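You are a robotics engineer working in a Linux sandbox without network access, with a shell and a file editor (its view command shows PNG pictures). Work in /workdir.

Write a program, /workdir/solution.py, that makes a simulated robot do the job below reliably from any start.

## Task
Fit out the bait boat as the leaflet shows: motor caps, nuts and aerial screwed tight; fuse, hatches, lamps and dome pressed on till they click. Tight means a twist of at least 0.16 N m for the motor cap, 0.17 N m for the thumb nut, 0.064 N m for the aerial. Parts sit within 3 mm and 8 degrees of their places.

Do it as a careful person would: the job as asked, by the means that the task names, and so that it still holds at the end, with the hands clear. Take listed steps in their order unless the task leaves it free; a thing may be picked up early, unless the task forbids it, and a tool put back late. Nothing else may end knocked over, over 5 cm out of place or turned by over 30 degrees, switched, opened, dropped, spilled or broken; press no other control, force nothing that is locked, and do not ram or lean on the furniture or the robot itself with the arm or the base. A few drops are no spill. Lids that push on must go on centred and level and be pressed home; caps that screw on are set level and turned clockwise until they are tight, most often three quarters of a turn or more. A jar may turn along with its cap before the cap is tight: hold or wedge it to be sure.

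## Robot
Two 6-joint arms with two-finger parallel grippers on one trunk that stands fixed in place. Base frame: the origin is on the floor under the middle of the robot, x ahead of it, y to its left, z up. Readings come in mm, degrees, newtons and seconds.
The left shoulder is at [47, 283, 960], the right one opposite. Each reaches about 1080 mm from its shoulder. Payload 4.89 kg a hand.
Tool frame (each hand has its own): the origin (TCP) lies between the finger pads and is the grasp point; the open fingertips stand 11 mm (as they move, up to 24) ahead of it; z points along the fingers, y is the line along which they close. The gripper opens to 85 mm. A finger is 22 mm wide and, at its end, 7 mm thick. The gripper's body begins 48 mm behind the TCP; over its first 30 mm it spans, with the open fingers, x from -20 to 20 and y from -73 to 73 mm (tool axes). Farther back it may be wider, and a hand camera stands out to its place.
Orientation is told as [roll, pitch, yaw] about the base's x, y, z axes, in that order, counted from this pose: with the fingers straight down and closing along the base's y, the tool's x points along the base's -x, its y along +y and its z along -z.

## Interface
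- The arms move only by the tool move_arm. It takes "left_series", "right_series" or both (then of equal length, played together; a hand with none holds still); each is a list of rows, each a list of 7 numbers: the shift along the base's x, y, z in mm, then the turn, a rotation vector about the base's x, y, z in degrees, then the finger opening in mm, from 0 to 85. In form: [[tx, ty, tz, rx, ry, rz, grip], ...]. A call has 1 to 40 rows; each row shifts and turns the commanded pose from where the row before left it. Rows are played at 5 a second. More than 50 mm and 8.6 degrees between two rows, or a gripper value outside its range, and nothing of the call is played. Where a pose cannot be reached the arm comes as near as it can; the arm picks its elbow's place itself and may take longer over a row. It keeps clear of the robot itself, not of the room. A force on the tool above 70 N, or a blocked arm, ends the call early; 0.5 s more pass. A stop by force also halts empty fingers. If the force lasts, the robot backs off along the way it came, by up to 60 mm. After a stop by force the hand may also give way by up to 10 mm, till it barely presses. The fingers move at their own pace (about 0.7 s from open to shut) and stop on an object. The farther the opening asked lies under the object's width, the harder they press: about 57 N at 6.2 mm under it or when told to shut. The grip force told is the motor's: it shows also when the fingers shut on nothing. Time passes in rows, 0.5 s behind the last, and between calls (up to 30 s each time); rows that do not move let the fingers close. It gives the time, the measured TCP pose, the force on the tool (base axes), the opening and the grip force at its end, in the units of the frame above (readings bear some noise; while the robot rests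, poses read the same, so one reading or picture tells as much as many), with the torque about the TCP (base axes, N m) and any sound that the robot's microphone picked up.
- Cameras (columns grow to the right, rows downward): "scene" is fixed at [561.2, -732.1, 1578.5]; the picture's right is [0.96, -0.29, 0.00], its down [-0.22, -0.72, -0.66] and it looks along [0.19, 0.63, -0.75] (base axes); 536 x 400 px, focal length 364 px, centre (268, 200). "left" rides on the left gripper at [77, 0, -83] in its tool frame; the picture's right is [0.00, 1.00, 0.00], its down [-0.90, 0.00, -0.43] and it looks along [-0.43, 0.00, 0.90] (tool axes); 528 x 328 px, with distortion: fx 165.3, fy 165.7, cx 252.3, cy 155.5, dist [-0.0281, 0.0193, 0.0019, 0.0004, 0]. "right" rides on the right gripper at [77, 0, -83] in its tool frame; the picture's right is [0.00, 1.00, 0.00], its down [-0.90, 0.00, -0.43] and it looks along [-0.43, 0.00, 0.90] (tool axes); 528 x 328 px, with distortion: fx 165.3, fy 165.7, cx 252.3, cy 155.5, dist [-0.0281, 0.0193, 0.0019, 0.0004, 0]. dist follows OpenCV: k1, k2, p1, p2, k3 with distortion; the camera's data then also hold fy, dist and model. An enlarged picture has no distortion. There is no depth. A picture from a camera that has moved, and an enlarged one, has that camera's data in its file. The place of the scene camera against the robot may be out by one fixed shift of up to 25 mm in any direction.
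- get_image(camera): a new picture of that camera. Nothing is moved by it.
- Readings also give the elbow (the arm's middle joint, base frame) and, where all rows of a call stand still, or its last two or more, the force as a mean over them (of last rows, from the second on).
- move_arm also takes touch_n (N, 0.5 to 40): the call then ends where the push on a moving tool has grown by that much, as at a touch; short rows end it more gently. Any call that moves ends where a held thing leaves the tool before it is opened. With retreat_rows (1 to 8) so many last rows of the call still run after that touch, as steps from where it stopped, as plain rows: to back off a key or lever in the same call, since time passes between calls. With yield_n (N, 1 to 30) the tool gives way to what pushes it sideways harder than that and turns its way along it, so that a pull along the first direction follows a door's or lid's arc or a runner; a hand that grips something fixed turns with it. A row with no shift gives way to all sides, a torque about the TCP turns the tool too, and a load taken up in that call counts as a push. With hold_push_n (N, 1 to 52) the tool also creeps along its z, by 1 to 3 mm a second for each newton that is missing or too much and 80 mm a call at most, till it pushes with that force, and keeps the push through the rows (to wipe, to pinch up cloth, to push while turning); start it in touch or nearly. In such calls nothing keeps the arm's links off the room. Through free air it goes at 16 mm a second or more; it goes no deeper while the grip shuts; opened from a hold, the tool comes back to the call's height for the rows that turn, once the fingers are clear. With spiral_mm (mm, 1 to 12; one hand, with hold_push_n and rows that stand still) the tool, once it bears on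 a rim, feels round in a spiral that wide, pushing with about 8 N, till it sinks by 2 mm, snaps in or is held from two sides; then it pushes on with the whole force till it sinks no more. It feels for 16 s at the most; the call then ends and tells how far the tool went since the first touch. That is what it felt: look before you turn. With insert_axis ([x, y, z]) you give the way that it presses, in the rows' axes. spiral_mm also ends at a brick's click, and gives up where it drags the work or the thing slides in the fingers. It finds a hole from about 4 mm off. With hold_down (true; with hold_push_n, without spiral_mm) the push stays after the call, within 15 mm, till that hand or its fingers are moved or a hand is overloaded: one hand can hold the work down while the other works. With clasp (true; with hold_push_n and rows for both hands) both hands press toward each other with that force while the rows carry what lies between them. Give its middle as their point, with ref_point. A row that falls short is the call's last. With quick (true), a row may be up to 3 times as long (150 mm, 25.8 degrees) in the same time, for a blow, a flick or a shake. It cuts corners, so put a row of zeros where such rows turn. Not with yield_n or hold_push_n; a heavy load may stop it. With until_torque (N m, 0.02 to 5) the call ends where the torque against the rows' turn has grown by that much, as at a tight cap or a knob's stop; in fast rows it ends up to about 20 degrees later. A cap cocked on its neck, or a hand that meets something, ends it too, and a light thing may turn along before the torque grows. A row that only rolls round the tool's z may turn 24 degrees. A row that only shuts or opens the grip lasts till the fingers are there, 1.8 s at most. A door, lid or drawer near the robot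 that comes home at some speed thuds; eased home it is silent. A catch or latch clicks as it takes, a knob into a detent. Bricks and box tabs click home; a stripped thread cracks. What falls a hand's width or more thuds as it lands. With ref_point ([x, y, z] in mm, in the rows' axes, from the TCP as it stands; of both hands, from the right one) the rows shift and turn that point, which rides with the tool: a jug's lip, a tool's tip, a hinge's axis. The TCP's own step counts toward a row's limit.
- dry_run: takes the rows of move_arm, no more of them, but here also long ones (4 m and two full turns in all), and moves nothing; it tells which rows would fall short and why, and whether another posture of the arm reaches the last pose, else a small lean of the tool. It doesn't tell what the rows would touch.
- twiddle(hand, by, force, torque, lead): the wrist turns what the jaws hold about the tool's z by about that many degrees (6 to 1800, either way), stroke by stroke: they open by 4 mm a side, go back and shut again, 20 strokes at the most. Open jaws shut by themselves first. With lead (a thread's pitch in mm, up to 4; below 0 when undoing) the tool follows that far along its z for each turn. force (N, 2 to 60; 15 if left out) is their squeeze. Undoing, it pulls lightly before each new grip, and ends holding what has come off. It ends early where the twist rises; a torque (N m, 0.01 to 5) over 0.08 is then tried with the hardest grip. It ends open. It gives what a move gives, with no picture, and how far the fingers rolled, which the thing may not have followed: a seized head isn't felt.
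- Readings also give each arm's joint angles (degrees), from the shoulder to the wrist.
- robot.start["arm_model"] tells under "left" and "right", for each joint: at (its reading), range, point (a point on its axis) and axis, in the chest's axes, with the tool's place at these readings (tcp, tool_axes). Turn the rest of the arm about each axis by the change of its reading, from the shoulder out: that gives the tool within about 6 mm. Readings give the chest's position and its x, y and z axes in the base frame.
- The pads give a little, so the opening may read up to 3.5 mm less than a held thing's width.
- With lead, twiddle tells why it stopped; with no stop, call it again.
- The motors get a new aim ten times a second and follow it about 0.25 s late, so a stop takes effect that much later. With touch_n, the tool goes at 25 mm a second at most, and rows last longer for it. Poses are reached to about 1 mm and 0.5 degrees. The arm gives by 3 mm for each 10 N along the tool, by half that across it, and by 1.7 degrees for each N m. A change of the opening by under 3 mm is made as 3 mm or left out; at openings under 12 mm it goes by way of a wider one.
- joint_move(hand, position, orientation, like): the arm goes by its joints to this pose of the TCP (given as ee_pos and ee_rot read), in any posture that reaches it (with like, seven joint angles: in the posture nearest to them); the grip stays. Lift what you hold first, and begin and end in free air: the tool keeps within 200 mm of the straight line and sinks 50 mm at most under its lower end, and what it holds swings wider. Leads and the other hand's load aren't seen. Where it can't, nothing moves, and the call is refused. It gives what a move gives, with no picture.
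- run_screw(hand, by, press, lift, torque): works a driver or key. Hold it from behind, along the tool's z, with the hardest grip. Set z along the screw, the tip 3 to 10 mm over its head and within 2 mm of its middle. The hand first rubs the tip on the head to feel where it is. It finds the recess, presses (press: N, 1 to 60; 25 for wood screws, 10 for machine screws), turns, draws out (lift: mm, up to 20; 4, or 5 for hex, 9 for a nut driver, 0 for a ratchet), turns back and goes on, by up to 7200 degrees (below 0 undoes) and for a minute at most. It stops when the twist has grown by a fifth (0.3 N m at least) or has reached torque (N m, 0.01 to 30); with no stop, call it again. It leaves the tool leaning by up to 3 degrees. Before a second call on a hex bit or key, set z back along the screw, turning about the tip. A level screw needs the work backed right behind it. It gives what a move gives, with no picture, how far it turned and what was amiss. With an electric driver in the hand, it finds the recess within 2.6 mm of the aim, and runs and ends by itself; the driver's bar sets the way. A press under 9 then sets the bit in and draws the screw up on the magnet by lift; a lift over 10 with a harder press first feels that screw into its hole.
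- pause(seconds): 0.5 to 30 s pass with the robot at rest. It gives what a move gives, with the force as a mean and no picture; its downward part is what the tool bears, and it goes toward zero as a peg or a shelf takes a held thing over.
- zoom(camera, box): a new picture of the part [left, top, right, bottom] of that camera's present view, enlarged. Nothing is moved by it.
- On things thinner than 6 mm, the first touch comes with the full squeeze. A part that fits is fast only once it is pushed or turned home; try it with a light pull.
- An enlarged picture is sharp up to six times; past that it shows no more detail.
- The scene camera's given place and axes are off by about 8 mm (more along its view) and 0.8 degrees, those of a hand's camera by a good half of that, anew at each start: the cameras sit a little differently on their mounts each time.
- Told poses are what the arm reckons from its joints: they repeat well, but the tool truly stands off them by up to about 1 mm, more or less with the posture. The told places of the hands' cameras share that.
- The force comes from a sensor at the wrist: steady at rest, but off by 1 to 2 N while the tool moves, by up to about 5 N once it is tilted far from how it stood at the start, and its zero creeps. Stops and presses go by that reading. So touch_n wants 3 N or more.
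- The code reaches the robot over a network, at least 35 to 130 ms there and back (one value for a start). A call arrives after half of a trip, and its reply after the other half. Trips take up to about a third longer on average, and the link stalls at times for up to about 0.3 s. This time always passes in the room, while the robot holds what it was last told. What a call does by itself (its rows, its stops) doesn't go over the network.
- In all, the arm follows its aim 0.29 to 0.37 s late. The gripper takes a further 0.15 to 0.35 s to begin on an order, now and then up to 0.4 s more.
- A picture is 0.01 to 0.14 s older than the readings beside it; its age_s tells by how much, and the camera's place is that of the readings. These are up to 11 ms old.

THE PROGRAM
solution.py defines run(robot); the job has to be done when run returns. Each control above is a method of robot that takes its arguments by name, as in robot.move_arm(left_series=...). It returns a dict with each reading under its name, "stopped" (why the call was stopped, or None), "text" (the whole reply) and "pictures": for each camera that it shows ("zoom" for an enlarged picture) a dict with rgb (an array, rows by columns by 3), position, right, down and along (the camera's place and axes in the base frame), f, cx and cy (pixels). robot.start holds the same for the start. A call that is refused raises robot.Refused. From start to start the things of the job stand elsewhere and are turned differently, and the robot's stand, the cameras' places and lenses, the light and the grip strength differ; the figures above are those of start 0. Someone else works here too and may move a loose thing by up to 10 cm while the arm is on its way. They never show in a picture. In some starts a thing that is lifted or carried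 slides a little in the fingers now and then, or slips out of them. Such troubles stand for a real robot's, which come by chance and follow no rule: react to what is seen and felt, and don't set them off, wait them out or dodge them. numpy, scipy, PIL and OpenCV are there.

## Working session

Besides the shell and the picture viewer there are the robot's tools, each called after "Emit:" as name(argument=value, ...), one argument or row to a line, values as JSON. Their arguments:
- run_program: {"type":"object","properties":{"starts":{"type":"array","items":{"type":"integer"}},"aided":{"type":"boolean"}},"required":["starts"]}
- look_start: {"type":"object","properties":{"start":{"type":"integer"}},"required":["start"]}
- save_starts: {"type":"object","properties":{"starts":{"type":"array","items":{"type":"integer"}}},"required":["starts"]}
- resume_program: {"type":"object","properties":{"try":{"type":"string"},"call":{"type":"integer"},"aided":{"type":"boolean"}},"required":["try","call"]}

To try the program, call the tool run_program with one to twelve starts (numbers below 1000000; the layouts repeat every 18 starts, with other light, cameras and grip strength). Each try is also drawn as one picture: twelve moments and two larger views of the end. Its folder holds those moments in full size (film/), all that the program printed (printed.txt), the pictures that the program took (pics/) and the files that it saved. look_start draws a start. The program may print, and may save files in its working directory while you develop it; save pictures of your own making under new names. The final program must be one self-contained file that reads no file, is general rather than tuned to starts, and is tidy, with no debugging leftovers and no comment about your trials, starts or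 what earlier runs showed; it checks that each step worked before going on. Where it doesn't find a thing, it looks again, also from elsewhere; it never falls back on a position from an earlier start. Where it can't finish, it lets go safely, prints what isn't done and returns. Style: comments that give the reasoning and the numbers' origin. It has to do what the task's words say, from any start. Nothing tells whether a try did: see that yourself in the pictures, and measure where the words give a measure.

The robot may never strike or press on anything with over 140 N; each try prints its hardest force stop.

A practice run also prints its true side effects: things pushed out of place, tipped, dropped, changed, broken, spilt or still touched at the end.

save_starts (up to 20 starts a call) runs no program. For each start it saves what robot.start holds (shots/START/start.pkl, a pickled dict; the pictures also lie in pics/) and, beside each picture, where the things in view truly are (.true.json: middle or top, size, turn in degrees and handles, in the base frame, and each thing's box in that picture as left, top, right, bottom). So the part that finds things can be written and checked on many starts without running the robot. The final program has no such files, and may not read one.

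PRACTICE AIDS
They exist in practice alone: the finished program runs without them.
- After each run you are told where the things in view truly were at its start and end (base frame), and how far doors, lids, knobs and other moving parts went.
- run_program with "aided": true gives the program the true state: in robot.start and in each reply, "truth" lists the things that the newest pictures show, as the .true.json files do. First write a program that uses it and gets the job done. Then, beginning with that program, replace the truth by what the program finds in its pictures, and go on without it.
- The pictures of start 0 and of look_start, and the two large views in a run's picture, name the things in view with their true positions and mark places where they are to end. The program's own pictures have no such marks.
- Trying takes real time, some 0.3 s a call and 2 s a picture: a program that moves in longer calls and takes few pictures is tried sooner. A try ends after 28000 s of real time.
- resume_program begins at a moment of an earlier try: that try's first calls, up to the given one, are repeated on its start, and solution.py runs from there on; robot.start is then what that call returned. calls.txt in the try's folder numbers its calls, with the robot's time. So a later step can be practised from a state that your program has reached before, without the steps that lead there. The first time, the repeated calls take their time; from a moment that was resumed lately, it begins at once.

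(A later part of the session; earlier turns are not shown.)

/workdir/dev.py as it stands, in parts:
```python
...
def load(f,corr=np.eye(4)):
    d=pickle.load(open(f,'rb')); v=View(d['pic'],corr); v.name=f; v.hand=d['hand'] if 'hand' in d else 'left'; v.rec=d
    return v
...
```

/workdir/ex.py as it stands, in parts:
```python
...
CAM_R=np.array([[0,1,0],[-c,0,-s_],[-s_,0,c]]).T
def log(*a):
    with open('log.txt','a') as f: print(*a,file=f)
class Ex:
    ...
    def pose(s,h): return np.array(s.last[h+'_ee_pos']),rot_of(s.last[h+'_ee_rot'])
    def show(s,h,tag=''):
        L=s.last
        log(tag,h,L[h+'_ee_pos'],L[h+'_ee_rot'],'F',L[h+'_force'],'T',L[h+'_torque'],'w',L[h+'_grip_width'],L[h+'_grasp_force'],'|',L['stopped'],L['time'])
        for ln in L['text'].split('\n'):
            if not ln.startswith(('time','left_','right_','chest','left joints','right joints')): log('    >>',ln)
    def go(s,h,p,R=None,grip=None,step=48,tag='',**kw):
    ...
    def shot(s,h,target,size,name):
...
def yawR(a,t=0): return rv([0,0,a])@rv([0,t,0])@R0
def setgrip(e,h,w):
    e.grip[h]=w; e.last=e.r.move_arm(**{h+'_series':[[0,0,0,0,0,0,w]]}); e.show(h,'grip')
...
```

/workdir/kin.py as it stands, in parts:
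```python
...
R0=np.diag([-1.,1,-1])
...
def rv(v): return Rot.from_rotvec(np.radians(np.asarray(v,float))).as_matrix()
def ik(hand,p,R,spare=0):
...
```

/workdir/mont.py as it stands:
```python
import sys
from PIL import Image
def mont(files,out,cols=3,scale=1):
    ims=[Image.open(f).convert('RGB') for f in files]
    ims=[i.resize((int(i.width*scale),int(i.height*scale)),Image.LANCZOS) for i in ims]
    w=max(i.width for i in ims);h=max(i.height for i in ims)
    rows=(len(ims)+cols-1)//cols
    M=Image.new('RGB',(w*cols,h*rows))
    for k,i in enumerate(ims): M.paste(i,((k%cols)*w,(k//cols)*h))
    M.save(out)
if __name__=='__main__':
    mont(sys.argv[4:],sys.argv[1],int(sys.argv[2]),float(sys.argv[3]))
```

View /workdir/v/m1.png

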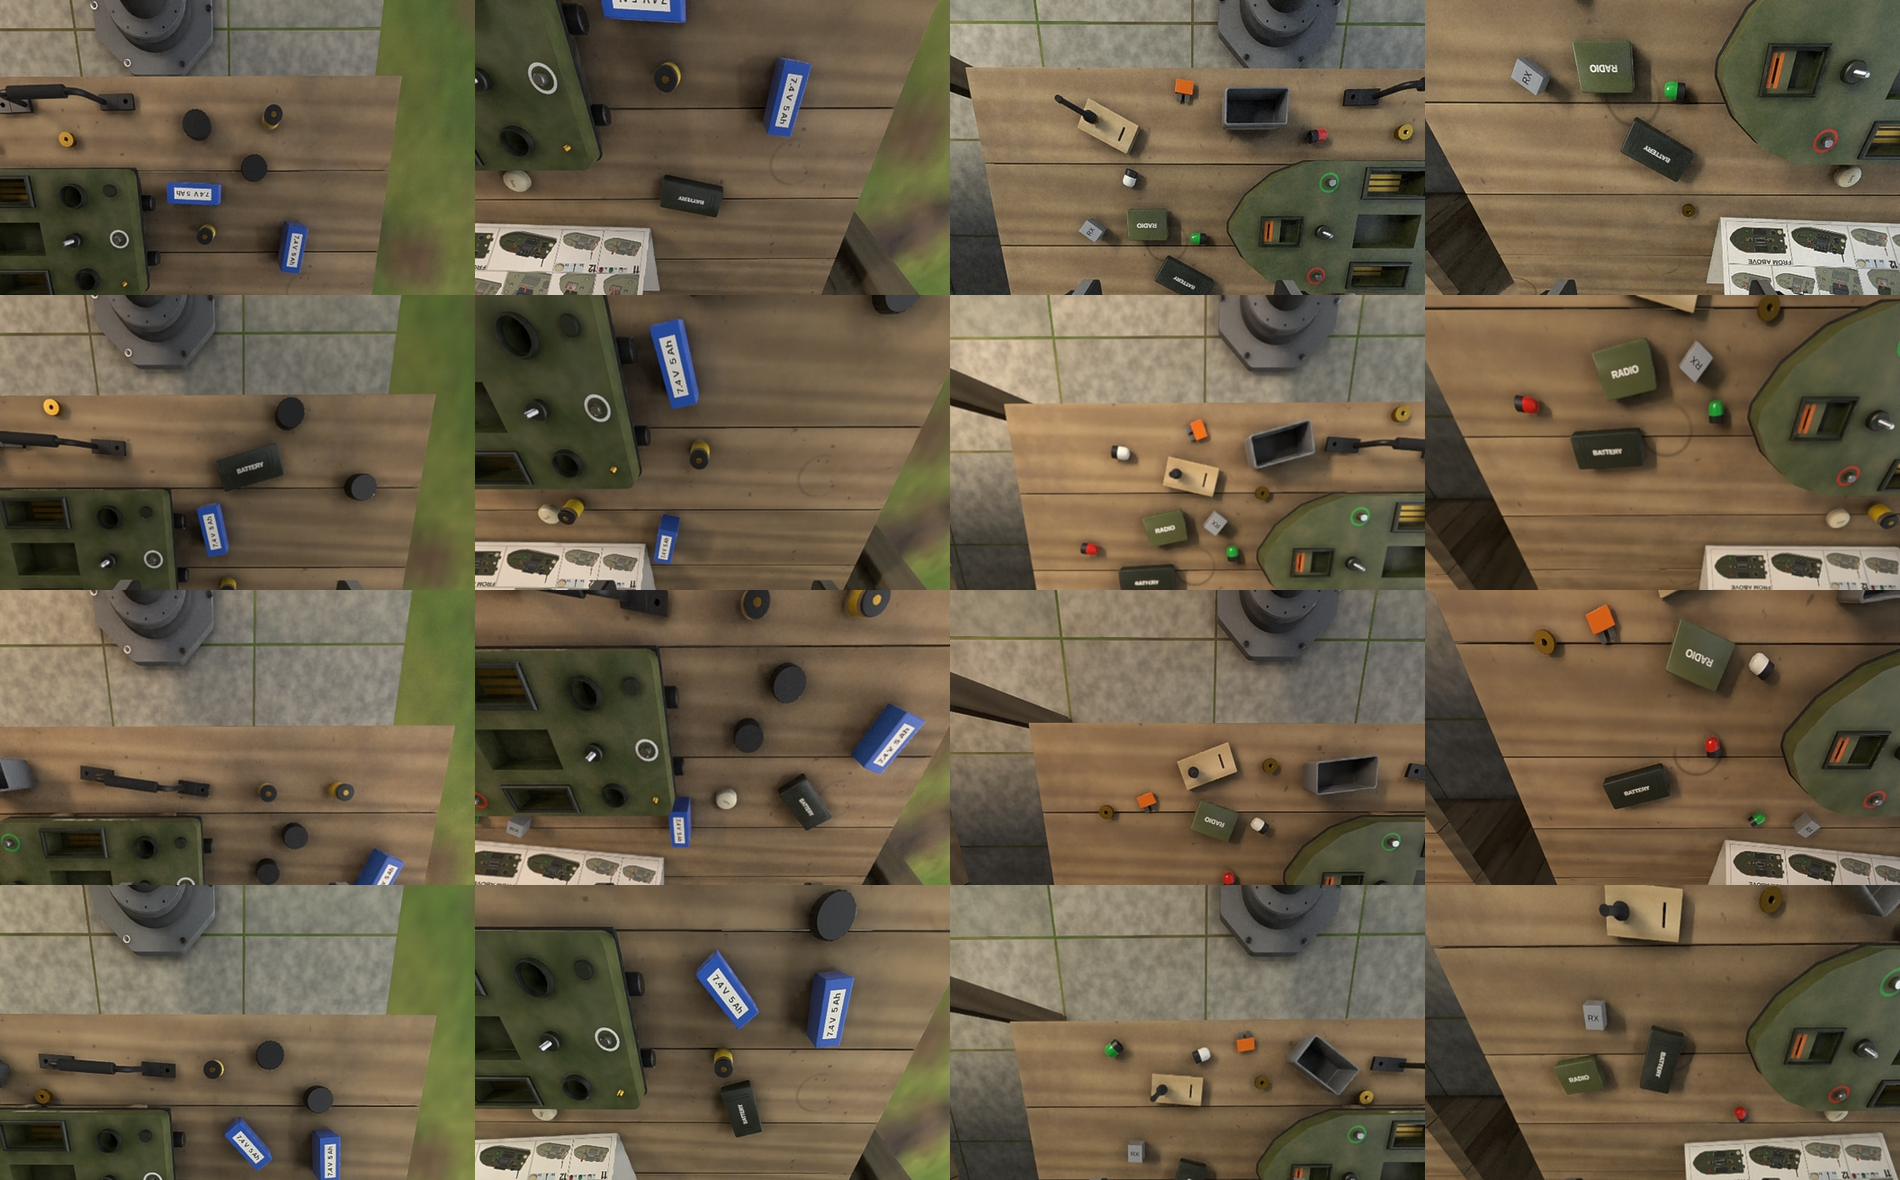

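```bash
cd /workdir; python3 mont.py v/m2.png 4 0.9 shots/{0,1,2,3,4,5,6,7,8,9,10,11,12,13,14,15,16,17,18,19}/pics/000_scene.png; cat t4.py; cat t3.py
```

```text
exec(open('dev.py').read())
CL,CR,H=pickle.load(open('cal3.pkl','rb')); C={'left':CL,'right':CR}
V=[load(f'runs/{n}.pkl',CR) for n in ['006_start1/aer1','006_start1/aer2','006_start1/aer3','006_start1/white0','006_start1/white1','007_start1/right_s0']]
def tri(obs):
    A=0;b=0
    for v,u in obs:
        c=v.camera[:3,3]; d=unit(v.on_level(np.array(u),700)-c); M=np.eye(3)-np.outer(d,d); A=A+M;b=b+M@c
    return np.linalg.solve(A,b)
k=1.51
print('tip',tri([(V[2],(396/k,(756-495)/k)),(V[5],((977-797)/k,(659-495)/k)),(V[4],(66,164))]))
print('corner',tri([(V[1],((1353-797)/k,395/k)),(V[5],((1101-797)/k,(755-495)/k))]))
print('corner',tri([(V[1],((1436-797)/k,281/k)),(V[5],((1116-797)/k,(707-495)/k))]))
def mk(d):
    at=(d['ax'],0); h=d['h']
    return {'p':[block(d['l'],d['w'],0,h,rounding=.5),block(d['l']-.5,d['w']-.5,h,h),block(d['sw'],d['sl'],h+.01,h+.01,at=(d['sx'],0)),
      lathe([(d['r0'],h),(d['r0'],h+d['z0'])],at=at),lathe([(d['r1'],h+d['z0']),(d['r1'],h+d['z1']),(d['r2'],h+d['z1']+4)],at=at),lathe([(d['r2'],h+d['z1']),(d['r2'],h+d['z2'])],at=at),lathe([(d['r3'],h+d['z2']),(d['r3'],h+d['z3']-1),(d['r3']-.7,h+d['z3'])],at=at)]}
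def scene(x,M): return [(v,'p',inv(v.camera)@pose((554.5+x[0],-469+x[1],740.4),(0,0,62.3+x[2])),()) for v in V]
d0=dict(l=90,w=50,h=15,sw=3,sl=23,sx=22,ax=-22,r0=8.5,z0=10,r1=9,z1=26,r2=4,z2=110,r3=4.5,z3=118)
d,x=fit_shape(mk,d0,scene,np.zeros(3),[4,4,4],reaches=(7,7,5,5,3,2,2),dspread=6); print(x)
sheet([draw([(it[0],mk(d)['p'],it[2],())],1.51) for it in scene(x,None)[1:]][:3]+[draw([(it[0],mk(d)['p'],it[2],())],1.51) for it in scene(x,None)[5:]],'v/a.png',2)
exec(open('dev.py').read())
corr,H=pickle.load(open('cal2.pkl','rb'))
exec(open('t2.py').read().split("d0=dict")[1].split("V=[load")[0].join(["d0=dict",""]).replace("at=(d['cx'],0))","at=(d['cx'],0),hollow=True)"))
d0.update(ro=14.6,ri=11.3,br=10.65,sr=2.9,sh=31.2,th=9.1,dx=-165,dh=7.8,bl=99,bw=47,bth=3.7,cl=65,cw=49,cth=3.7)
VR=[load(f) for f in sorted(glob.glob('runs/007_start1/right_[cs]*.pkl')+[f'runs/006_start1/{n}.pkl' for n in ('bay0','bay1')])]
M=make(d0)['h']
best=None
for z in range(-16,17,4):
    sc=lambda x:[(v,M,inv(v.told@pose(x[:3],x[3:6]))@H,()) for v in VR[2:4]]
    x,sg,sh=fit(sc,[0,0,z,0,0,0],[5,5,8,1,1,1],(14,10,6,4,2))
    if best is None or sh>best[0]: best=(sh,x)
print(best); CR=pose(best[1][:3],best[1][3:])
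def scene(x,M): return [(v,'h',inv(pose(x[6+3*i:9+3*i])@v.told@CR@pose(x[:3],x[3:6]))@H,()) for i,v in enumerate(VR)]
sp=[2]*3+[.3]*3+[.3]*3*len(VR)
keys=['fx','fl','fo','fi','rx','rl','rw','cx','cl','cw','cth','k2x','k2y','k3x','k3y','k4','k4y','sh']
d,x=fit_shape(lambda d:make({**d0,**d}),{k:d0[k] for k in keys},scene,np.zeros(len(sp)),sp,reaches=(8,6,4,3,2,2))
print(x[:6],x[6:].reshape(-1,3)); CR=CR@pose(x[:3],x[3:6])
pickle.dump((corr,CR,H),open('cal3.pkl','wb'))
it=scene(x,M);M=make({**d0,**d})
ims=[draw([(it[i][0],M['h'],it[i][2],())],1) for i in (0,1)]
print(H)
C={'left':corr,'right':CR}
def part(names,mk,d0,at,yaw,lying=None,reaches=(12,8,5,3,2,2),fixz=True):
    V=[load(f'runs/{n}.pkl' if '/' in n else f'runs/006_start1/{n}.pkl') for n in names]
    def scene(x,M):
        T=pose(np.array(at)+x[:3],(0,0,yaw+x[3]))
        if lying is not None: T=T@ry(lying+x[4])
        return [(v,'p',inv(v.told@C[v.hand])@T,()) for v in V]
    print(names[0]); d,x=fit_shape(lambda d:{'p':mk(d)},d0,scene,np.zeros(5),[5,5,.01 if fixz else 3,10,3],reaches=reaches); print('   at',np.array(at)+x[:3],yaw+x[3],x[4])
    for it in scene(x,None): ims.append(draw([(it[0],mk(d),it[2],())],1))
part(['bat0','bat1'],lambda d:[block(d['l'],d['w'],0,d['h'],rounding=d['r']),block(d['ll'],d['lw'],d['h'],d['h'])],dict(l=85,w=34,h=52,r=1.5,ll=60,lw=19),(746,425,740),-7)
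part(['motor0','motor1'],lambda d:[lathe([(d['r'],0),(d['r'],d['c'])]),lathe([(d['r'],d['a']),(d['r'],d['b'])]),lathe([(d['r'],d['c']),(d['r'],d['h']-1),(d['r']-1,d['h'])]),lathe([(d['p'],d['h']),(d['p'],d['t'])])],dict(r=14,a=10,b=36,c=45,h=53,p=4,t=55),(531,382,740),0)
part(['cap0','cap1'],lambda d:[lathe([(d['r'],0),(d['r'],d['h']-1),(d['r']-1,d['h'])])],dict(r=22.5,h=29),(539,260,740),0)
part(['nut0'],lambda d:[lathe([(d['r'],0),(d['r'],11)]),lathe([(d['i'],11)])],dict(r=12.3,i=3.6),(559,35,740),0)
part(['rx0','rx1'],lambda d:[block(d['l'],d['w'],0,d['h'],rounding=d['r'])],dict(l=26,w=34,h=32,r=1),(729,-510,740),142)
part(['hopper0','hopper1'],lambda d:[block(d['l'],d['w'],0,d['h'],rounding=d['r'],hollow=True),block(d['il'],d['iw'],d['h'],d['h'])],dict(l=96,w=52,h=56,r=2,il=90,iw=46),(531,-231,740),90)
part(['bow0','bow1'],lambda d:[block(d['l'],d['w'],-0,d['h'],rounding=d['r'])],dict(l=72,w=56,h=26,r=3),(719,-410,740),-90)
part(['hatch1'],lambda d:[block(d['l'],d['w'],-0,25,rounding=d['r'])],dict(l=106,w=54,r=3),(904,288,740),-103)
sheet(ims,'v/a.png',4); ims=[]
def lamp(d): return [lathe([(d['r'],-14.5),(d['r'],d['a'])]),lathe([(d['r2'],d['a']),(d['r2'],d['b']),(d['r3'],d['c']),(d['r4'],14.5)])]
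ld=dict(r=11,a=-3,r2=10.3,b=7,r3=8,c=12.5,r4=4)
part(['red0','red1'],lamp,ld,(565,-114,751),99,93,fixz=False)
part(['white0','white1'],lamp,ld,(636,-437,751),-20,93,fixz=False,reaches=(30,20,12,8,5,3,2))
part(['fuse0','fuse1','fuse2'],lambda d:[block(d['t'],d['w'],d['a'],16,rounding=.7)]+[block(d['bt'],d['bw'],d['e'],d['a'],at=(0,s*d['by'])) for s in(-1,1)],dict(t=9,w=29,a=-4,bt=1.6,bw=8,by=7,e=-15),(497,-342,744.5),172,90)
def handle(d):
    S=[]
    for s in(-1,1):
        S+=[block(d['f1']-d['f0'],d['fw'],0,d['ft'],at=(s*(d['f0']+d['f1'])/2,0)),lathe([(d['hr'],d['ft'])],at=(s*102,0)),lathe([(d['lr'],d['ft']),(d['lr'],55)],at=(s*d['lx'],0))]
    g=lathe([(d['gr'],-d['gl']),(d['gr'],d['gl'])]); S.append(Solid(apply(pose((0,0,d['gz']),(0,90,0)),g.points)))
    return S
part(['handle0','handle1','nut1'],handle,dict(f0=58,f1=114,fw=24,ft=6,hr=4,lr=4.5,lx=66,gr=9,gl=40,gz=66),(503,40,740),-89)
part(['004_start1/leaf','007_start1/left_c1','007_start1/left_c3'],lambda d:[lathe([(d['r'],0),(d['r'],d['a']),(d['r2'],d['b']),(d['r3'],d['h'])])],dict(r=17,a=12,r2=14,b=18,r3=8,h=21),(868,-10,740),0,reaches=(20,12,8,5,3,2))
for n in ['aer1','aer2','aer3']:
    v=load(f'runs/006_start1/{n}.pkl',CR); ims.append(v.rgb.astype(np.uint8))
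sheet(ims,'v/b.png',4)
```

View /workdir/v/m2.png

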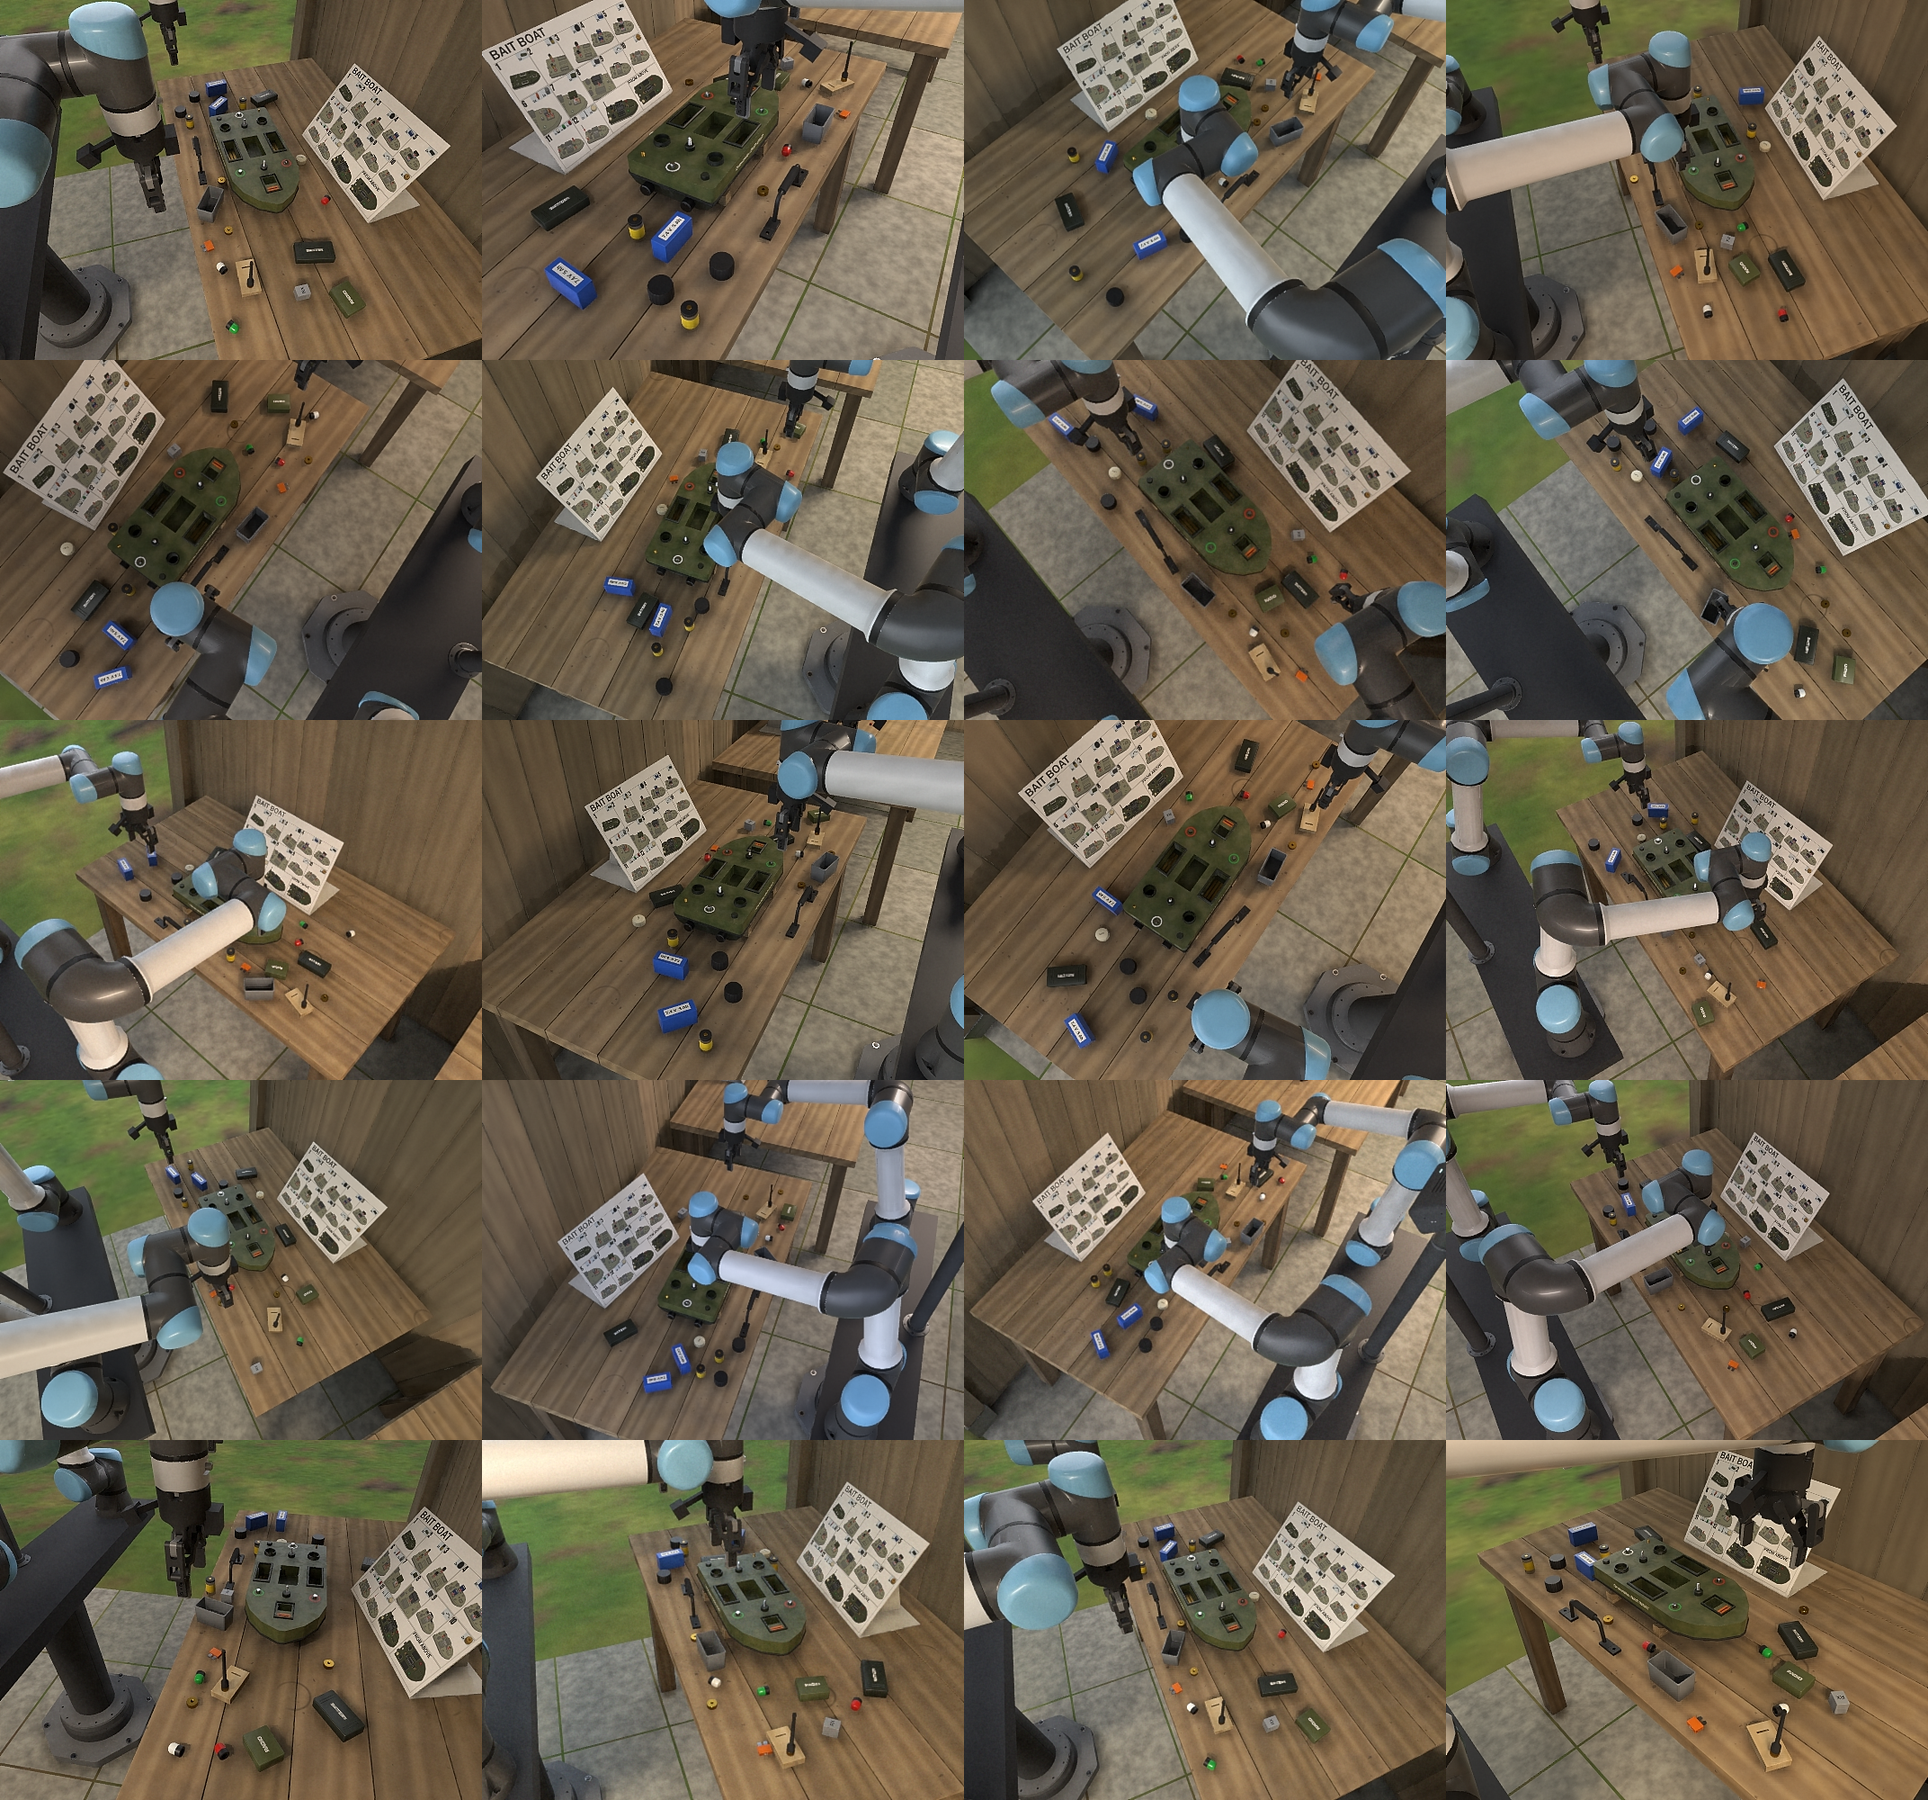

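```bash
cd /workdir; ls runs/002_start1 runs/003_start1 runs/004_start1 runs/006_start1 | grep -v pkl | tr '\n' ' '; grep -n "make\|d0" t2.py | head; sed -n 1,30p t2.py | cut -c1-400
```

```text
runs/002_start1: pics  runs/003_start1: boat.png calls.txt film film.png l1.png l2.png l3.png l4.png l5.png leaf.png pics printed.txt solution.py  runs/004_start1: calls.txt film film.png full.png leaf.png leaf0.png pics printed.txt solution.py top.png top0.png top1.png top2.png  runs/006_start1: aer1.png aer2.png aer3.png bat0.png bat1.png bay0.png bay1.png bay2.png bow0.png bow1.png bow2.png calls.txt cap0.png cap1.png film film.png fuse0.png fuse1.png fuse2.png handle0.png handle1.png hatch1.png hopper0.png hopper1.png motor0.png motor1.png nut0.png nut1.png pics printed.txt red0.png red1.png red2.png rx0.png rx1.png side.png solution.py stern1.png stern2.png white0.png white1.png 3:d0=dict(wx=-168,lx=100,ly=74,ro=15,ri=11.5,pr=6,ph=10,pc=4.8,wl=98,ww=54,sx=102,br=11,bh=12,bc=10,sr=3.5,sh=36,tx=-110,ty=66,tr=18.5,th=10,tc=17.5,dx=-168,dy=-74,dr=9,dh=9,dc=8,ax=-168,ay=74,ar=3,ah=9,
5:def make(d):
28:d,x=fit_shape(make,d0,scene,np.zeros(len(sp)),sp,reaches=(8,6,4,3,2,2))
29:print(x[:10],x[10:].reshape(-1,3)); M=make(d)
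exec(open('dev.py').read())
corr,H=pickle.load(open('cal1.pkl','rb')); H=H@pose((3,0,0))
d0=dict(wx=-168,lx=100,ly=74,ro=15,ri=11.5,pr=6,ph=10,pc=4.8,wl=98,ww=54,sx=102,br=11,bh=12,bc=10,sr=3.5,sh=36,tx=-110,ty=66,tr=18.5,th=10,tc=17.5,dx=-168,dy=-74,dr=9,dh=9,dc=8,ax=-168,ay=74,ar=3,ah=9,
  by=73,bl=98,bw=46,bth=5,cx=165,cl=66,cw=50,cth=5,fx=184,fl=33,fo=6.5,fi=1.8,rx=151,rl=28,rw=36,stern=-190,beam=105,k1=125,k2x=175,k2y=86,k3x=215,k3y=52,k4=240,k4y=6,side=30)
def make(d):
    S=[]
    for at in [(d['wx'],0),(d['lx'],d['ly']),(d['lx'],-d['ly'])]:
        S+=[lathe([(d['ro'],0)],at=at),lathe([(d['ri'],0)],at=at),lathe([(d['pr'],0),(d['pr'],d['ph']-1.5),(d['pc'],d['ph'])],at=at)]
    S+=[block(d['wl'],d['ww'],0,0)]
    for s in(-1,1):
        at=(s*d['sx'],0)
        S+=[lathe([(d['br'],0),(d['br'],d['bh']-1),(d['bc'],d['bh'])],at=at),lathe([(d['sr'],d['bh']),(d['sr'],d['sh']-1.5),(d['sr']-1,d['sh'])],at=at)]
        S+=[lathe([(d['tr'],0),(d['tr'],d['th']-1),(d['tc'],d['th'])],at=(d['tx'],s*d['ty']))]
        S+=[block(d['bl'],d['bw'],0,d['bth'],at=(0,s*d['by']))]
        S+=[block(d['fo']-d['fi'],d['fl'],0,0,at=(d['fx']+s*(d['fo']+d['fi'])/2,0))]
    S+=[lathe([(d['dr'],0),(d['dr'],d['dh']-1),(d['dc'],d['dh'])],at=(d['dx'],d['dy'])),lathe([(d['ar'],0),(d['ar'],d['ah']-1),(d['ar']-.8,d['ah'])],at=(d['ax'],d['ay']))]
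    S+=[block(d['cl'],d['cw'],0,d['cth'],at=(d['cx'],0)),block(d['rl'],d['rw'],0,0,at=(d['rx'],0))]
    half=[(d['stern'],d['beam']-10),(d['stern']+3,d['beam']-3),(d['stern']+10,d['beam']),(d['k1'],d['beam']),(d['k2x'],d['k2y']),(d['k3x'],d['k3y']),(d['k4'],d['k4y'])]
    S+=[Solid([(x,s*y,0) for x,y in half for s in(-1,1)])]
    return {'h':S}
V=[load(f) for f in sorted(glob.glob('runs/007_start1/left_[c]*.pkl')+glob.glob('runs/004_start1/top[01].pkl')+['runs/004_start1/leaf.pkl']+[f'runs/006_start1/{n}.pkl' for n in ('stern1','stern2','bow2','side')])]
VR=[load(f) for f in sorted(glob.glob('runs/007_start1/right_[c]*.pkl')+[f'runs/006_start1/{n}.pkl' for n in ('bay0','bay1')])]
print([v.name[-12:] for v in V])
def scene(x,M):
    Hh=H@pose(x[:3],(0,0,x[3])); C=corr@pose(x[4:7],x[7:10])
    return [(v,'h',inv(pose(x[10+3*i:13+3*i])@v.told@C)@Hh,()) for i,v in enumerate(V)]
sp=[2]*4+[2]*3+[.3]*3+[.3]*3*len(V)
d,x=fit_shape(make,d0,scene,np.zeros(len(sp)),sp,reaches=(8,6,4,3,2,2))
print(x[:10],x[10:].reshape(-1,3)); M=make(d)
pickle.dump((corr@pose(x[4:7],x[7:10]),H@pose(x[:3],(0,0,x[3]))),open('cal2.pkl','wb'))
```

```bash
cd /workdir; python3 mont.py v/m1.png 3 1.1 runs/003_start1/{l1,l2,l3,l4,l5,leaf}.png runs/006_start1/{side,stern1,stern2}.png
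```

```text
(no output)
```

View /workdir/v/m1.png

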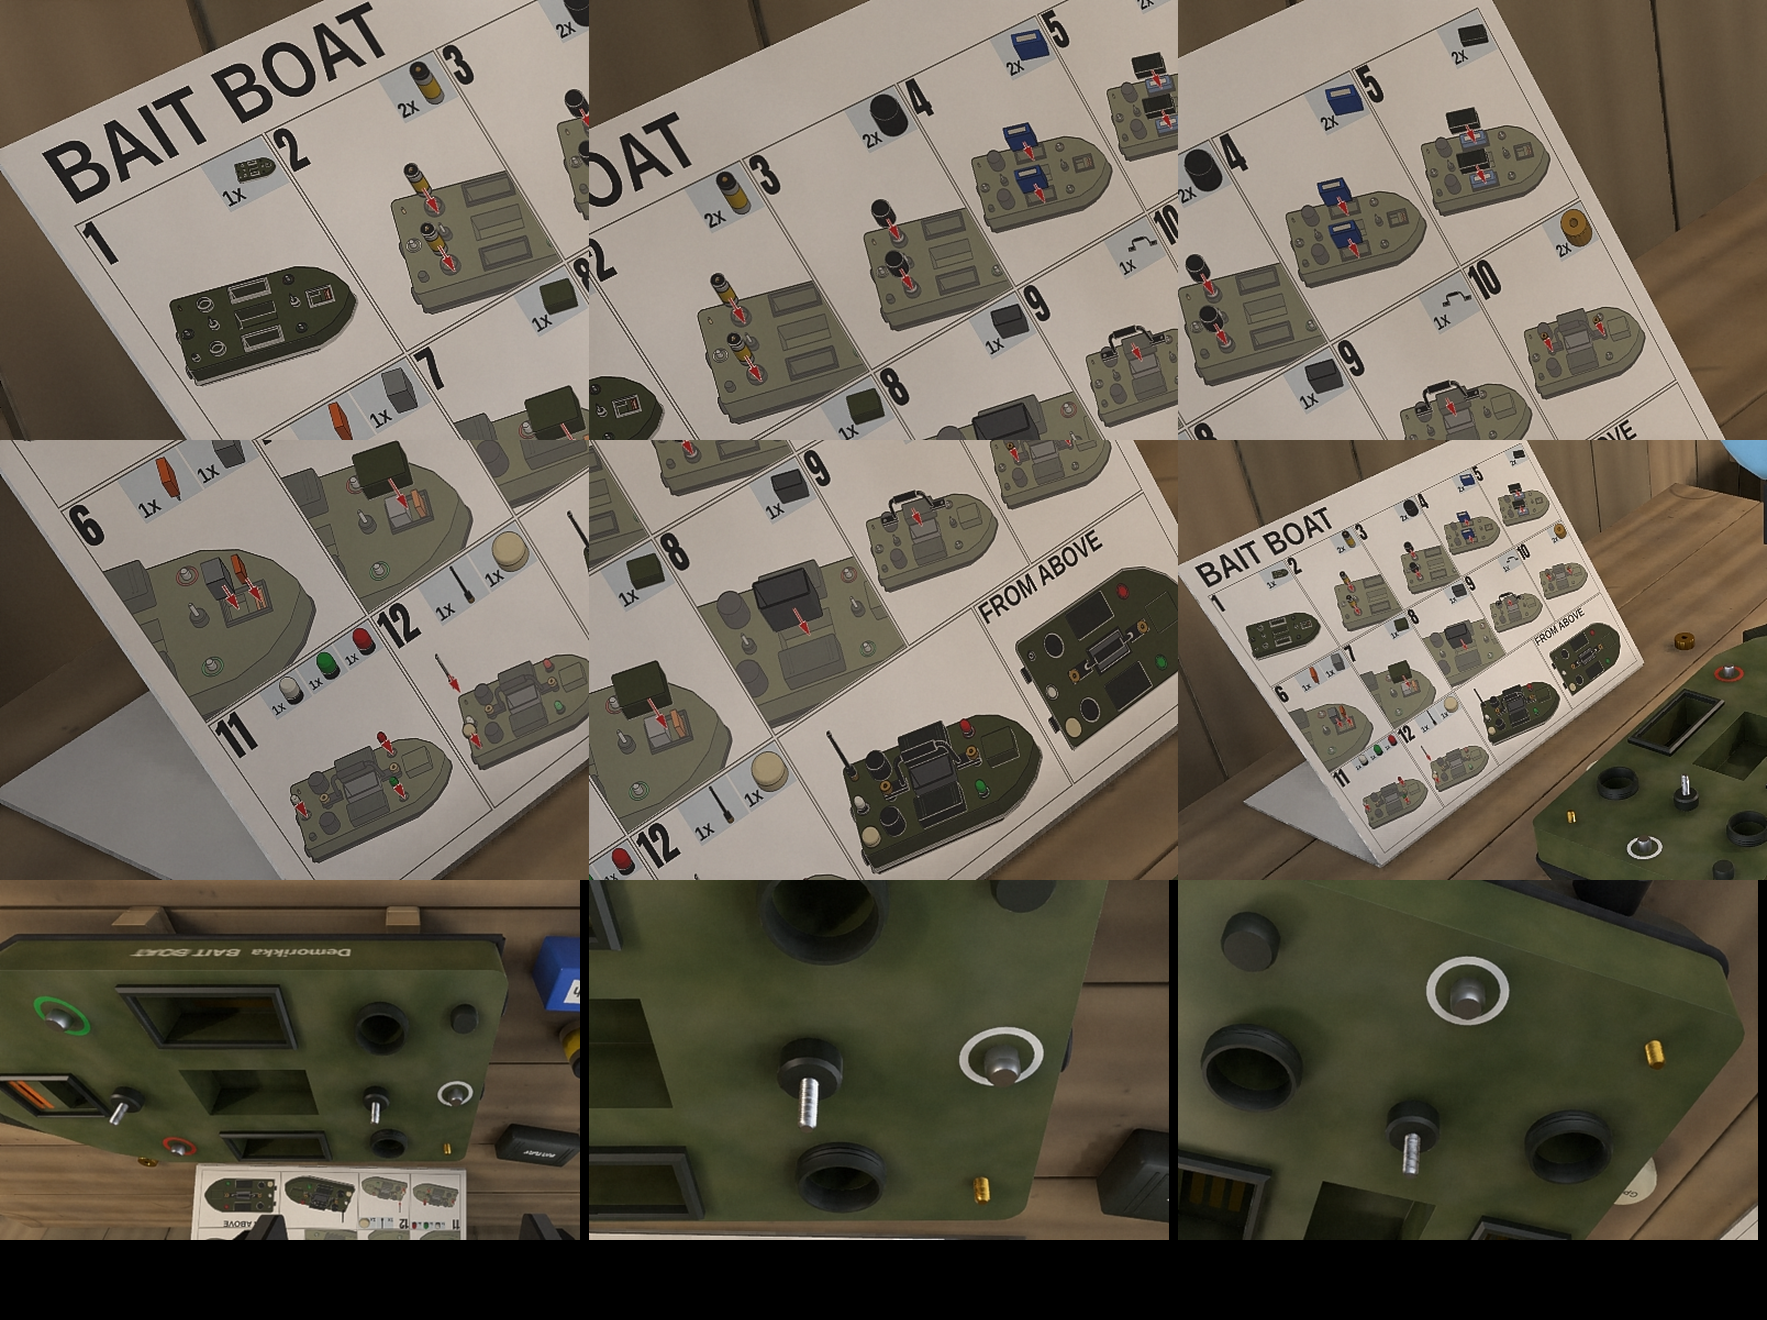

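```bash
cd /workdir; grep -A16 -m1 pause runs/007_start1/printed.txt | cut -c1-130; python3 -c "
import pickle
s=pickle.load(open('shots/0/start.pkl','rb'))
for j in s['arm_model']['left']['joints'] if 'joints' in s['arm_model']['left'] else s['arm_model']['left']: print(j)
print(s.keys())
"; head -30 runs/008_start1/calls.txt | cut -c1-150
```

```text
pause left [762.0, -3.7, 1104.4] [-0.2, -4.6, 59.9] F [0.0, -0.7, -0.5] T [0.08, -0.01, 0.0] w 85.2 0.0 | None 20.1
pause left [762.0, -3.7, 1104.4] [-0.2, -4.6, 59.9] F [0.0, -0.8, -0.4] T [0.09, -0.01, 0.0] w 85.2 0.1 | None 21.3
pause left [762.0, -3.7, 1104.4] [-0.2, -4.6, 59.9] F [-0.2, -0.7, -0.3] T [0.08, -0.04, 0.0] w 85.2 0.1 | None 22.4
[0, 0, 0] left [762.0, -3.7, 1104.4] [-0.2, -4.6, 59.9] F [-0.1, -0.7, -0.3] T [0.08, -0.02, -0.01] w 85.2 0.2 | None 23.4
[0.5, 0, 0] left [763.5, -3.9, 1104.6] [-0.2, -4.6, 59.9] F [0.1, -0.4, -0.8] T [0.05, 0.0, 0.01] w 85.2 0.1 | None 24.4
[0.5, 0, 0] left [763.2, -4.2, 1104.7] [-0.2, -4.6, 59.9] F [0.3, -0.4, -0.7] T [0.04, 0.02, 0.01] w 85.2 0.0 | None 25.4
[0, 1, 0] left [763.4, -2.8, 1104.8] [-0.2, -4.6, 59.9] F [-0.5, -0.4, -0.8] T [0.06, -0.08, 0.01] w 85.2 0.0 | None 26.4
[0, 0, -2] left [763.2, -2.6, 1102.7] [-0.2, -4.6, 59.9] F [-0.1, -0.5, -0.7] T [0.07, -0.03, 0.01] w 85.2 0.1 | None 27.4
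[0, 0, 0] left [763.3, -2.6, 1102.8] [-0.2, -4.6, 59.9] F [0.0, -0.9, -0.6] T [0.12, -0.01, 0.01] w 85.2 0.1 | None 28.4
[0, 0, -20] left [762.9, -3.3, 1083.0] [-0.2, -4.6, 59.9] F [0.3, -0.2, 0.3] T [0.03, 0.04, 0.01] w 85.2 0.0 | None 29.4
[0, 0, 0] left [763.1, -3.0, 1082.3] [-0.2, -4.6, 59.9] F [-0.2, -0.4, 0.0] T [0.05, -0.02, 0.01] w 85.2 0.0 | None 30.4
[0, 0, 0.3] left [763.2, -3.0, 1082.3] [-0.2, -4.6, 60.4] F [-0.2, 0.0, -0.1] T [-0.01, -0.04, 0.01] w 85.2 0.1 | None 31.4
[0, 0.3, 0] left [763.2, -3.0, 1082.2] [-0.2, -4.6, 60.4] F [0.0, -0.1, -0.1] T [0.0, -0.01, 0.0] w 85.2 0.1 | None 32.4
[1, 0, 0] left [763.3, -3.2, 1082.3] [0.6, -5.1, 60.3] F [-0.2, -0.6, -0.1] T [0.07, -0.03, 0.01] w 85.2 0.0 | None 33.4
go  [ 480  420 1100] 7.9s left [479.5, 419.9, 1100.2] [-0.2, -0.6, -0.3] F [0.3, -0.3, -0.3] T [0.05, 0.05, -0.01] w 85.2 0.1 | No
go  [ 690 -330 1120] 8.4s right [690.0, -331.5, 1120.3] [0.1, 9.7, 0.0] F [0.2, 0.6, -0.2] T [-0.08, 0.05, 0.02] w 85.2 0.1 | None
go  [ 780 -330 1100] 6.8s right [780.1, -329.6, 1099.5] [0.0, -14.5, -0.1] F [-0.4, -0.8, -0.1] T [0.11, -0.07, 0.03] w 85.2 0.2 |
at
range
point
axis
slides
tcp
tool_axes
dict_keys(['stopped', 'text', 'time', 'left_ee_pos', 'left_ee_rot', 'left_force', 'left_torque', 'left_grip_width', 'left_grasp_force', 'left_joint angles', 'left_elbow', 'right_ee_pos', 'right_ee_rot', 'right_force', 'right_torque', 'right_grip_width', 'right_grasp_force', 'right_joint angles', 'right_elbow', 'chest position', 'chest axes', 'pictures', 'arm_model'])
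1 1.8 s move_arm
2 3.8 s move_arm
3 5.2 s move_arm
4 6.4 s move_arm
5 8.0 s move_arm
6 9.4 s move_arm
7 9.5 s zoom
8 11.4 s move_arm
9 12.4 s move_arm
10 12.6 s zoom
11 15.8 s move_arm
12 17.2 s move_arm
13 18.4 s move_arm
14 18.5 s zoom
15 20.4 s move_arm
16 22.0 s move_arm
17 23.2 s move_arm
18 25.0 s move_arm
19 26.8 s move_arm
20 27.0 s zoom
21 29.8 s move_arm
22 31.0 s move_arm
23 31.1 s zoom
24 32.8 s move_arm
25 35.1 s twiddle
26 37.4 s twiddle
27 40.1 s move_arm
28 41.3 s move_arm
29 41.5 s zoom
30 44.6 s move_arm
```

```bash
cd /workdir; python3 -c "
import pickle
s=pickle.load(open('shots/0/start.pkl','rb'))
print(s['arm_model']['left']['range'], s['arm_model']['right']['range'])
"
cat > solution.py <<'E'
import sys; sys.path.insert(0,'/workdir')
from ex import *
def A(e):
    # the right camera looks at the left hand from the side
    Rr=rv([65,0,0])@rv([0,0,-90])@R0
    log(Rr@CAM_R, ik('right',[620,-130,1120],Rr))
    e.go('left',[620,150,1000],yawR(0))
    e.go('right',[620,-130,1100],Rr)
    for a in (0,90):
        for w in (85,30,0):
            e.go('left',[620,150,1000],yawR(a),grip=w); setgrip(e,'left',w)
            e.shot('right',[620,150,1040],300,f'g{a}_{w}')
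            pickle.dump(e.pose('left'),open(f'g{a}_{w}.left','wb'))
        e.shot('right',[620,150,1150],800,f'w{a}')
    for rows in ([[0,0,-100,0,0,0,85]],[[900,0,0,0,0,0,85]],[[-450,0,0,0,0,0,85]],[[0,0,0,0,0,200,85]]):
        r=e.r.dry_run(left_series=rows); log({k:v for k,v in r.items()})
def B(e):
    h='left'; e.go('right',[480,-420,1100])
    e.go(h,[700,150,1000],yawR(0)); aim=np.array([700,150,1000.]); E=[]
    def mv(d,n=1,tag='',**kw):
        nonlocal aim
        e.last=e.r.move_arm(left_series=[[*(np.array(d)/n),0,0,0,85]]*n,**kw); aim=aim+d
        log(tag,np.round(np.array(e.last['left_ee_pos'])-aim,1),e.last['left_ee_rot'],e.last['time'])
    for k in range(4): mv([0,0,40],1,'up'); mv([0,0,0],1,'rest'); mv([0,0,-40],8,'down'); mv([0,0,0],1,'rest')
    for k in range(3): mv([0,0,40],1,'up'); mv([0,0,-40],4,'touch',touch_n=5); mv([0,0,0],1,'rest')
    for k in range(10): mv([0,0,-.2],1,'tiny')
    for k in range(10): mv([0,0,-1],1,'one')
    t=e.last['time']; e.last=e.r.move_arm(left_series=[[0,0,0,0,0,-24,85]]*6); e.show(h,'roll'); e.last=e.r.move_arm(left_series=[[0,0,0,0,0,24,85]]*12); e.show(h,'roll')
    e.last=e.r.move_arm(left_series=[[10,0,0,0,0,-24,85]]*6,quick=True); e.show(h,'quick');e.last=e.r.pause(seconds=.5); e.show(h,'pause')
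def run(robot):
    e=Ex(robot); x=robot.start['left_ee_pos'][0]
    {543.6:A}.get(x,B)(e)
E
```

```text
[[-170.0, 170.0], [-95.0, 112.0], [0.0, 0.0], [2.0, 164.0], [-66.0, 273.0], [-170.0, 170.0], [-175.0, 175.0]] [[-170.0, 170.0], [-95.0, 112.0], [0.0, 0.0], [2.0, 164.0], [-66.0, 273.0], [-170.0, 170.0], [-175.0, 175.0]]
```

Emit:
run_program(
  starts=[1,19],
)

```text
start 1: the program ran to its end; ended at 24 s after 26 calls; force stops 0; side effects: none; picture: runs/009_start1/film.png
truly, at the start (base frame, mm): drive motor middle [721.0, 270.0, 767.0], turned -104.0 degrees; battery pack middle [649.0, 253.0, 766.0], turned -93.0 degrees; drive motor middle [531.0, 382.0, 767.0], turned 22.0 degrees; battery pack middle [746.0, 425.0, 766.0], turned -7.0 degrees; receiver middle [729.0, -510.0, 756.0], turned 142.0 degrees; bait hopper middle [531.0, -231.0, 768.0], turned 90.0 degrees; carry handle middle [503.0, 40.0, 777.0], turned -89.0 degrees; motor cap middle [539.0, 260.0, 754.0], turned -109.0 degrees; battery hatch middle [904.0, 288.0, 752.0], turned -103.0 degrees; thumb nut middle [946.0, -285.0, 745.0], turned 78.0 degrees; motor cap middle [608.0, 355.0, 754.0], turned 16.0 degrees; battery hatch middle [830.0, -342.0, 752.0], turned -120.0 degrees; thumb nut middle [559.0, 35.0, 745.0], turned 65.0 degrees; fuse middle [497.0, -342.0, 744.0], turned -8.0 degrees; bow hatch middle [719.0, -410.0, 753.0], turned -90.0 degrees; red lamp middle [565.0, -114.0, 751.0], turned 99.0 degrees
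truly, at the end (base frame, mm): drive motor middle [721.0, 270.0, 767.0], turned -104.0 degrees; battery pack middle [649.0, 253.0, 766.0], turned -93.0 degrees; drive motor middle [531.0, 382.0, 767.0], turned 22.0 degrees; battery pack middle [746.0, 425.0, 766.0], turned -7.0 degrees; receiver middle [729.0, -510.0, 756.0], turned 142.0 degrees; bait hopper middle [531.0, -231.0, 768.0], turned 90.0 degrees; carry handle middle [503.0, 40.0, 777.0], turned -89.0 degrees; motor cap middle [539.0, 260.0, 754.0], turned -109.0 degrees; battery hatch middle [904.0, 288.0, 752.0], turned -103.0 degrees; thumb nut middle [946.0, -285.0, 745.0], turned 78.0 degrees; motor cap middle [608.0, 355.0, 754.0], turned 16.0 degrees; battery hatch middle [830.0, -342.0, 752.0], turned -120.0 degrees; thumb nut middle [559.0, 35.0, 745.0], turned 65.0 degrees; fuse middle [497.0, -342.0, 744.0], turned -8.0 degrees; bow hatch middle [719.0, -410.0, 753.0], turned -90.0 degrees; red lamp middle [565.0, -114.0, 751.0], turned 99.0 degrees

start 19: the program ran to its end; ended at 63 s after 51 calls; force stops 0; side effects: none; picture: runs/009_start19/film.png
truly, at the start (base frame, mm): drive motor middle [721.0, 270.0, 767.0], turned -104.0 degrees; battery pack middle [649.0, 253.0, 766.0], turned -93.0 degrees; drive motor middle [531.0, 382.0, 767.0], turned 22.0 degrees; battery pack middle [746.0, 425.0, 766.0], turned -7.0 degrees; receiver middle [729.0, -510.0, 756.0], turned 142.0 degrees; bait hopper middle [531.0, -231.0, 768.0], turned 90.0 degrees; carry handle middle [503.0, 40.0, 777.0], turned -89.0 degrees; motor cap middle [539.0, 260.0, 754.0], turned -109.0 degrees; battery hatch middle [904.0, 288.0, 752.0], turned -103.0 degrees; thumb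 nut middle [946.0, -285.0, 745.0], turned 78.0 degrees; motor cap middle [608.0, 355.0, 754.0], turned 16.0 degrees; battery hatch middle [830.0, -342.0, 752.0], turned -120.0 degrees; thumb nut middle [559.0, 35.0, 745.0], turned 65.0 degrees; fuse middle [497.0, -342.0, 744.0], turned -8.0 degrees; bow hatch middle [719.0, -410.0, 753.0], turned -90.0 degrees; red lamp middle [565.0, -114.0, 751.0], turned 99.0 degrees
truly, at the end (base frame, mm): drive motor middle [721.0, 270.0, 767.0], turned -104.0 degrees; battery pack middle [649.0, 253.0, 766.0], turned -93.0 degrees; drive motor middle [531.0, 382.0, 767.0], turned 22.0 degrees; battery pack middle [746.0, 425.0, 766.0], turned -7.0 degrees; receiver middle [729.0, -510.0, 756.0], turned 142.0 degrees; bait hopper middle [531.0, -231.0, 768.0], turned 90.0 degrees; carry handle middle [503.0, 40.0, 777.0], turned -89.0 degrees; motor cap middle [539.0, 260.0, 754.0], turned -109.0 degrees; battery hatch middle [904.0, 288.0, 752.0], turned -103.0 degrees; thumb nut middle [946.0, -285.0, 745.0], turned 78.0 degrees; motor cap middle [608.0, 355.0, 754.0], turned 16.0 degrees; battery hatch middle [830.0, -342.0, 752.0], turned -120.0 degrees; thumb nut middle [559.0, 35.0, 745.0], turned 65.0 degrees; fuse middle [497.0, -342.0, 744.0], turned -8.0 degrees; bow hatch middle [719.0, -410.0, 753.0], turned -90.0 degrees; red lamp middle [565.0, -114.0, 751.0], turned 99.0 degrees
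```

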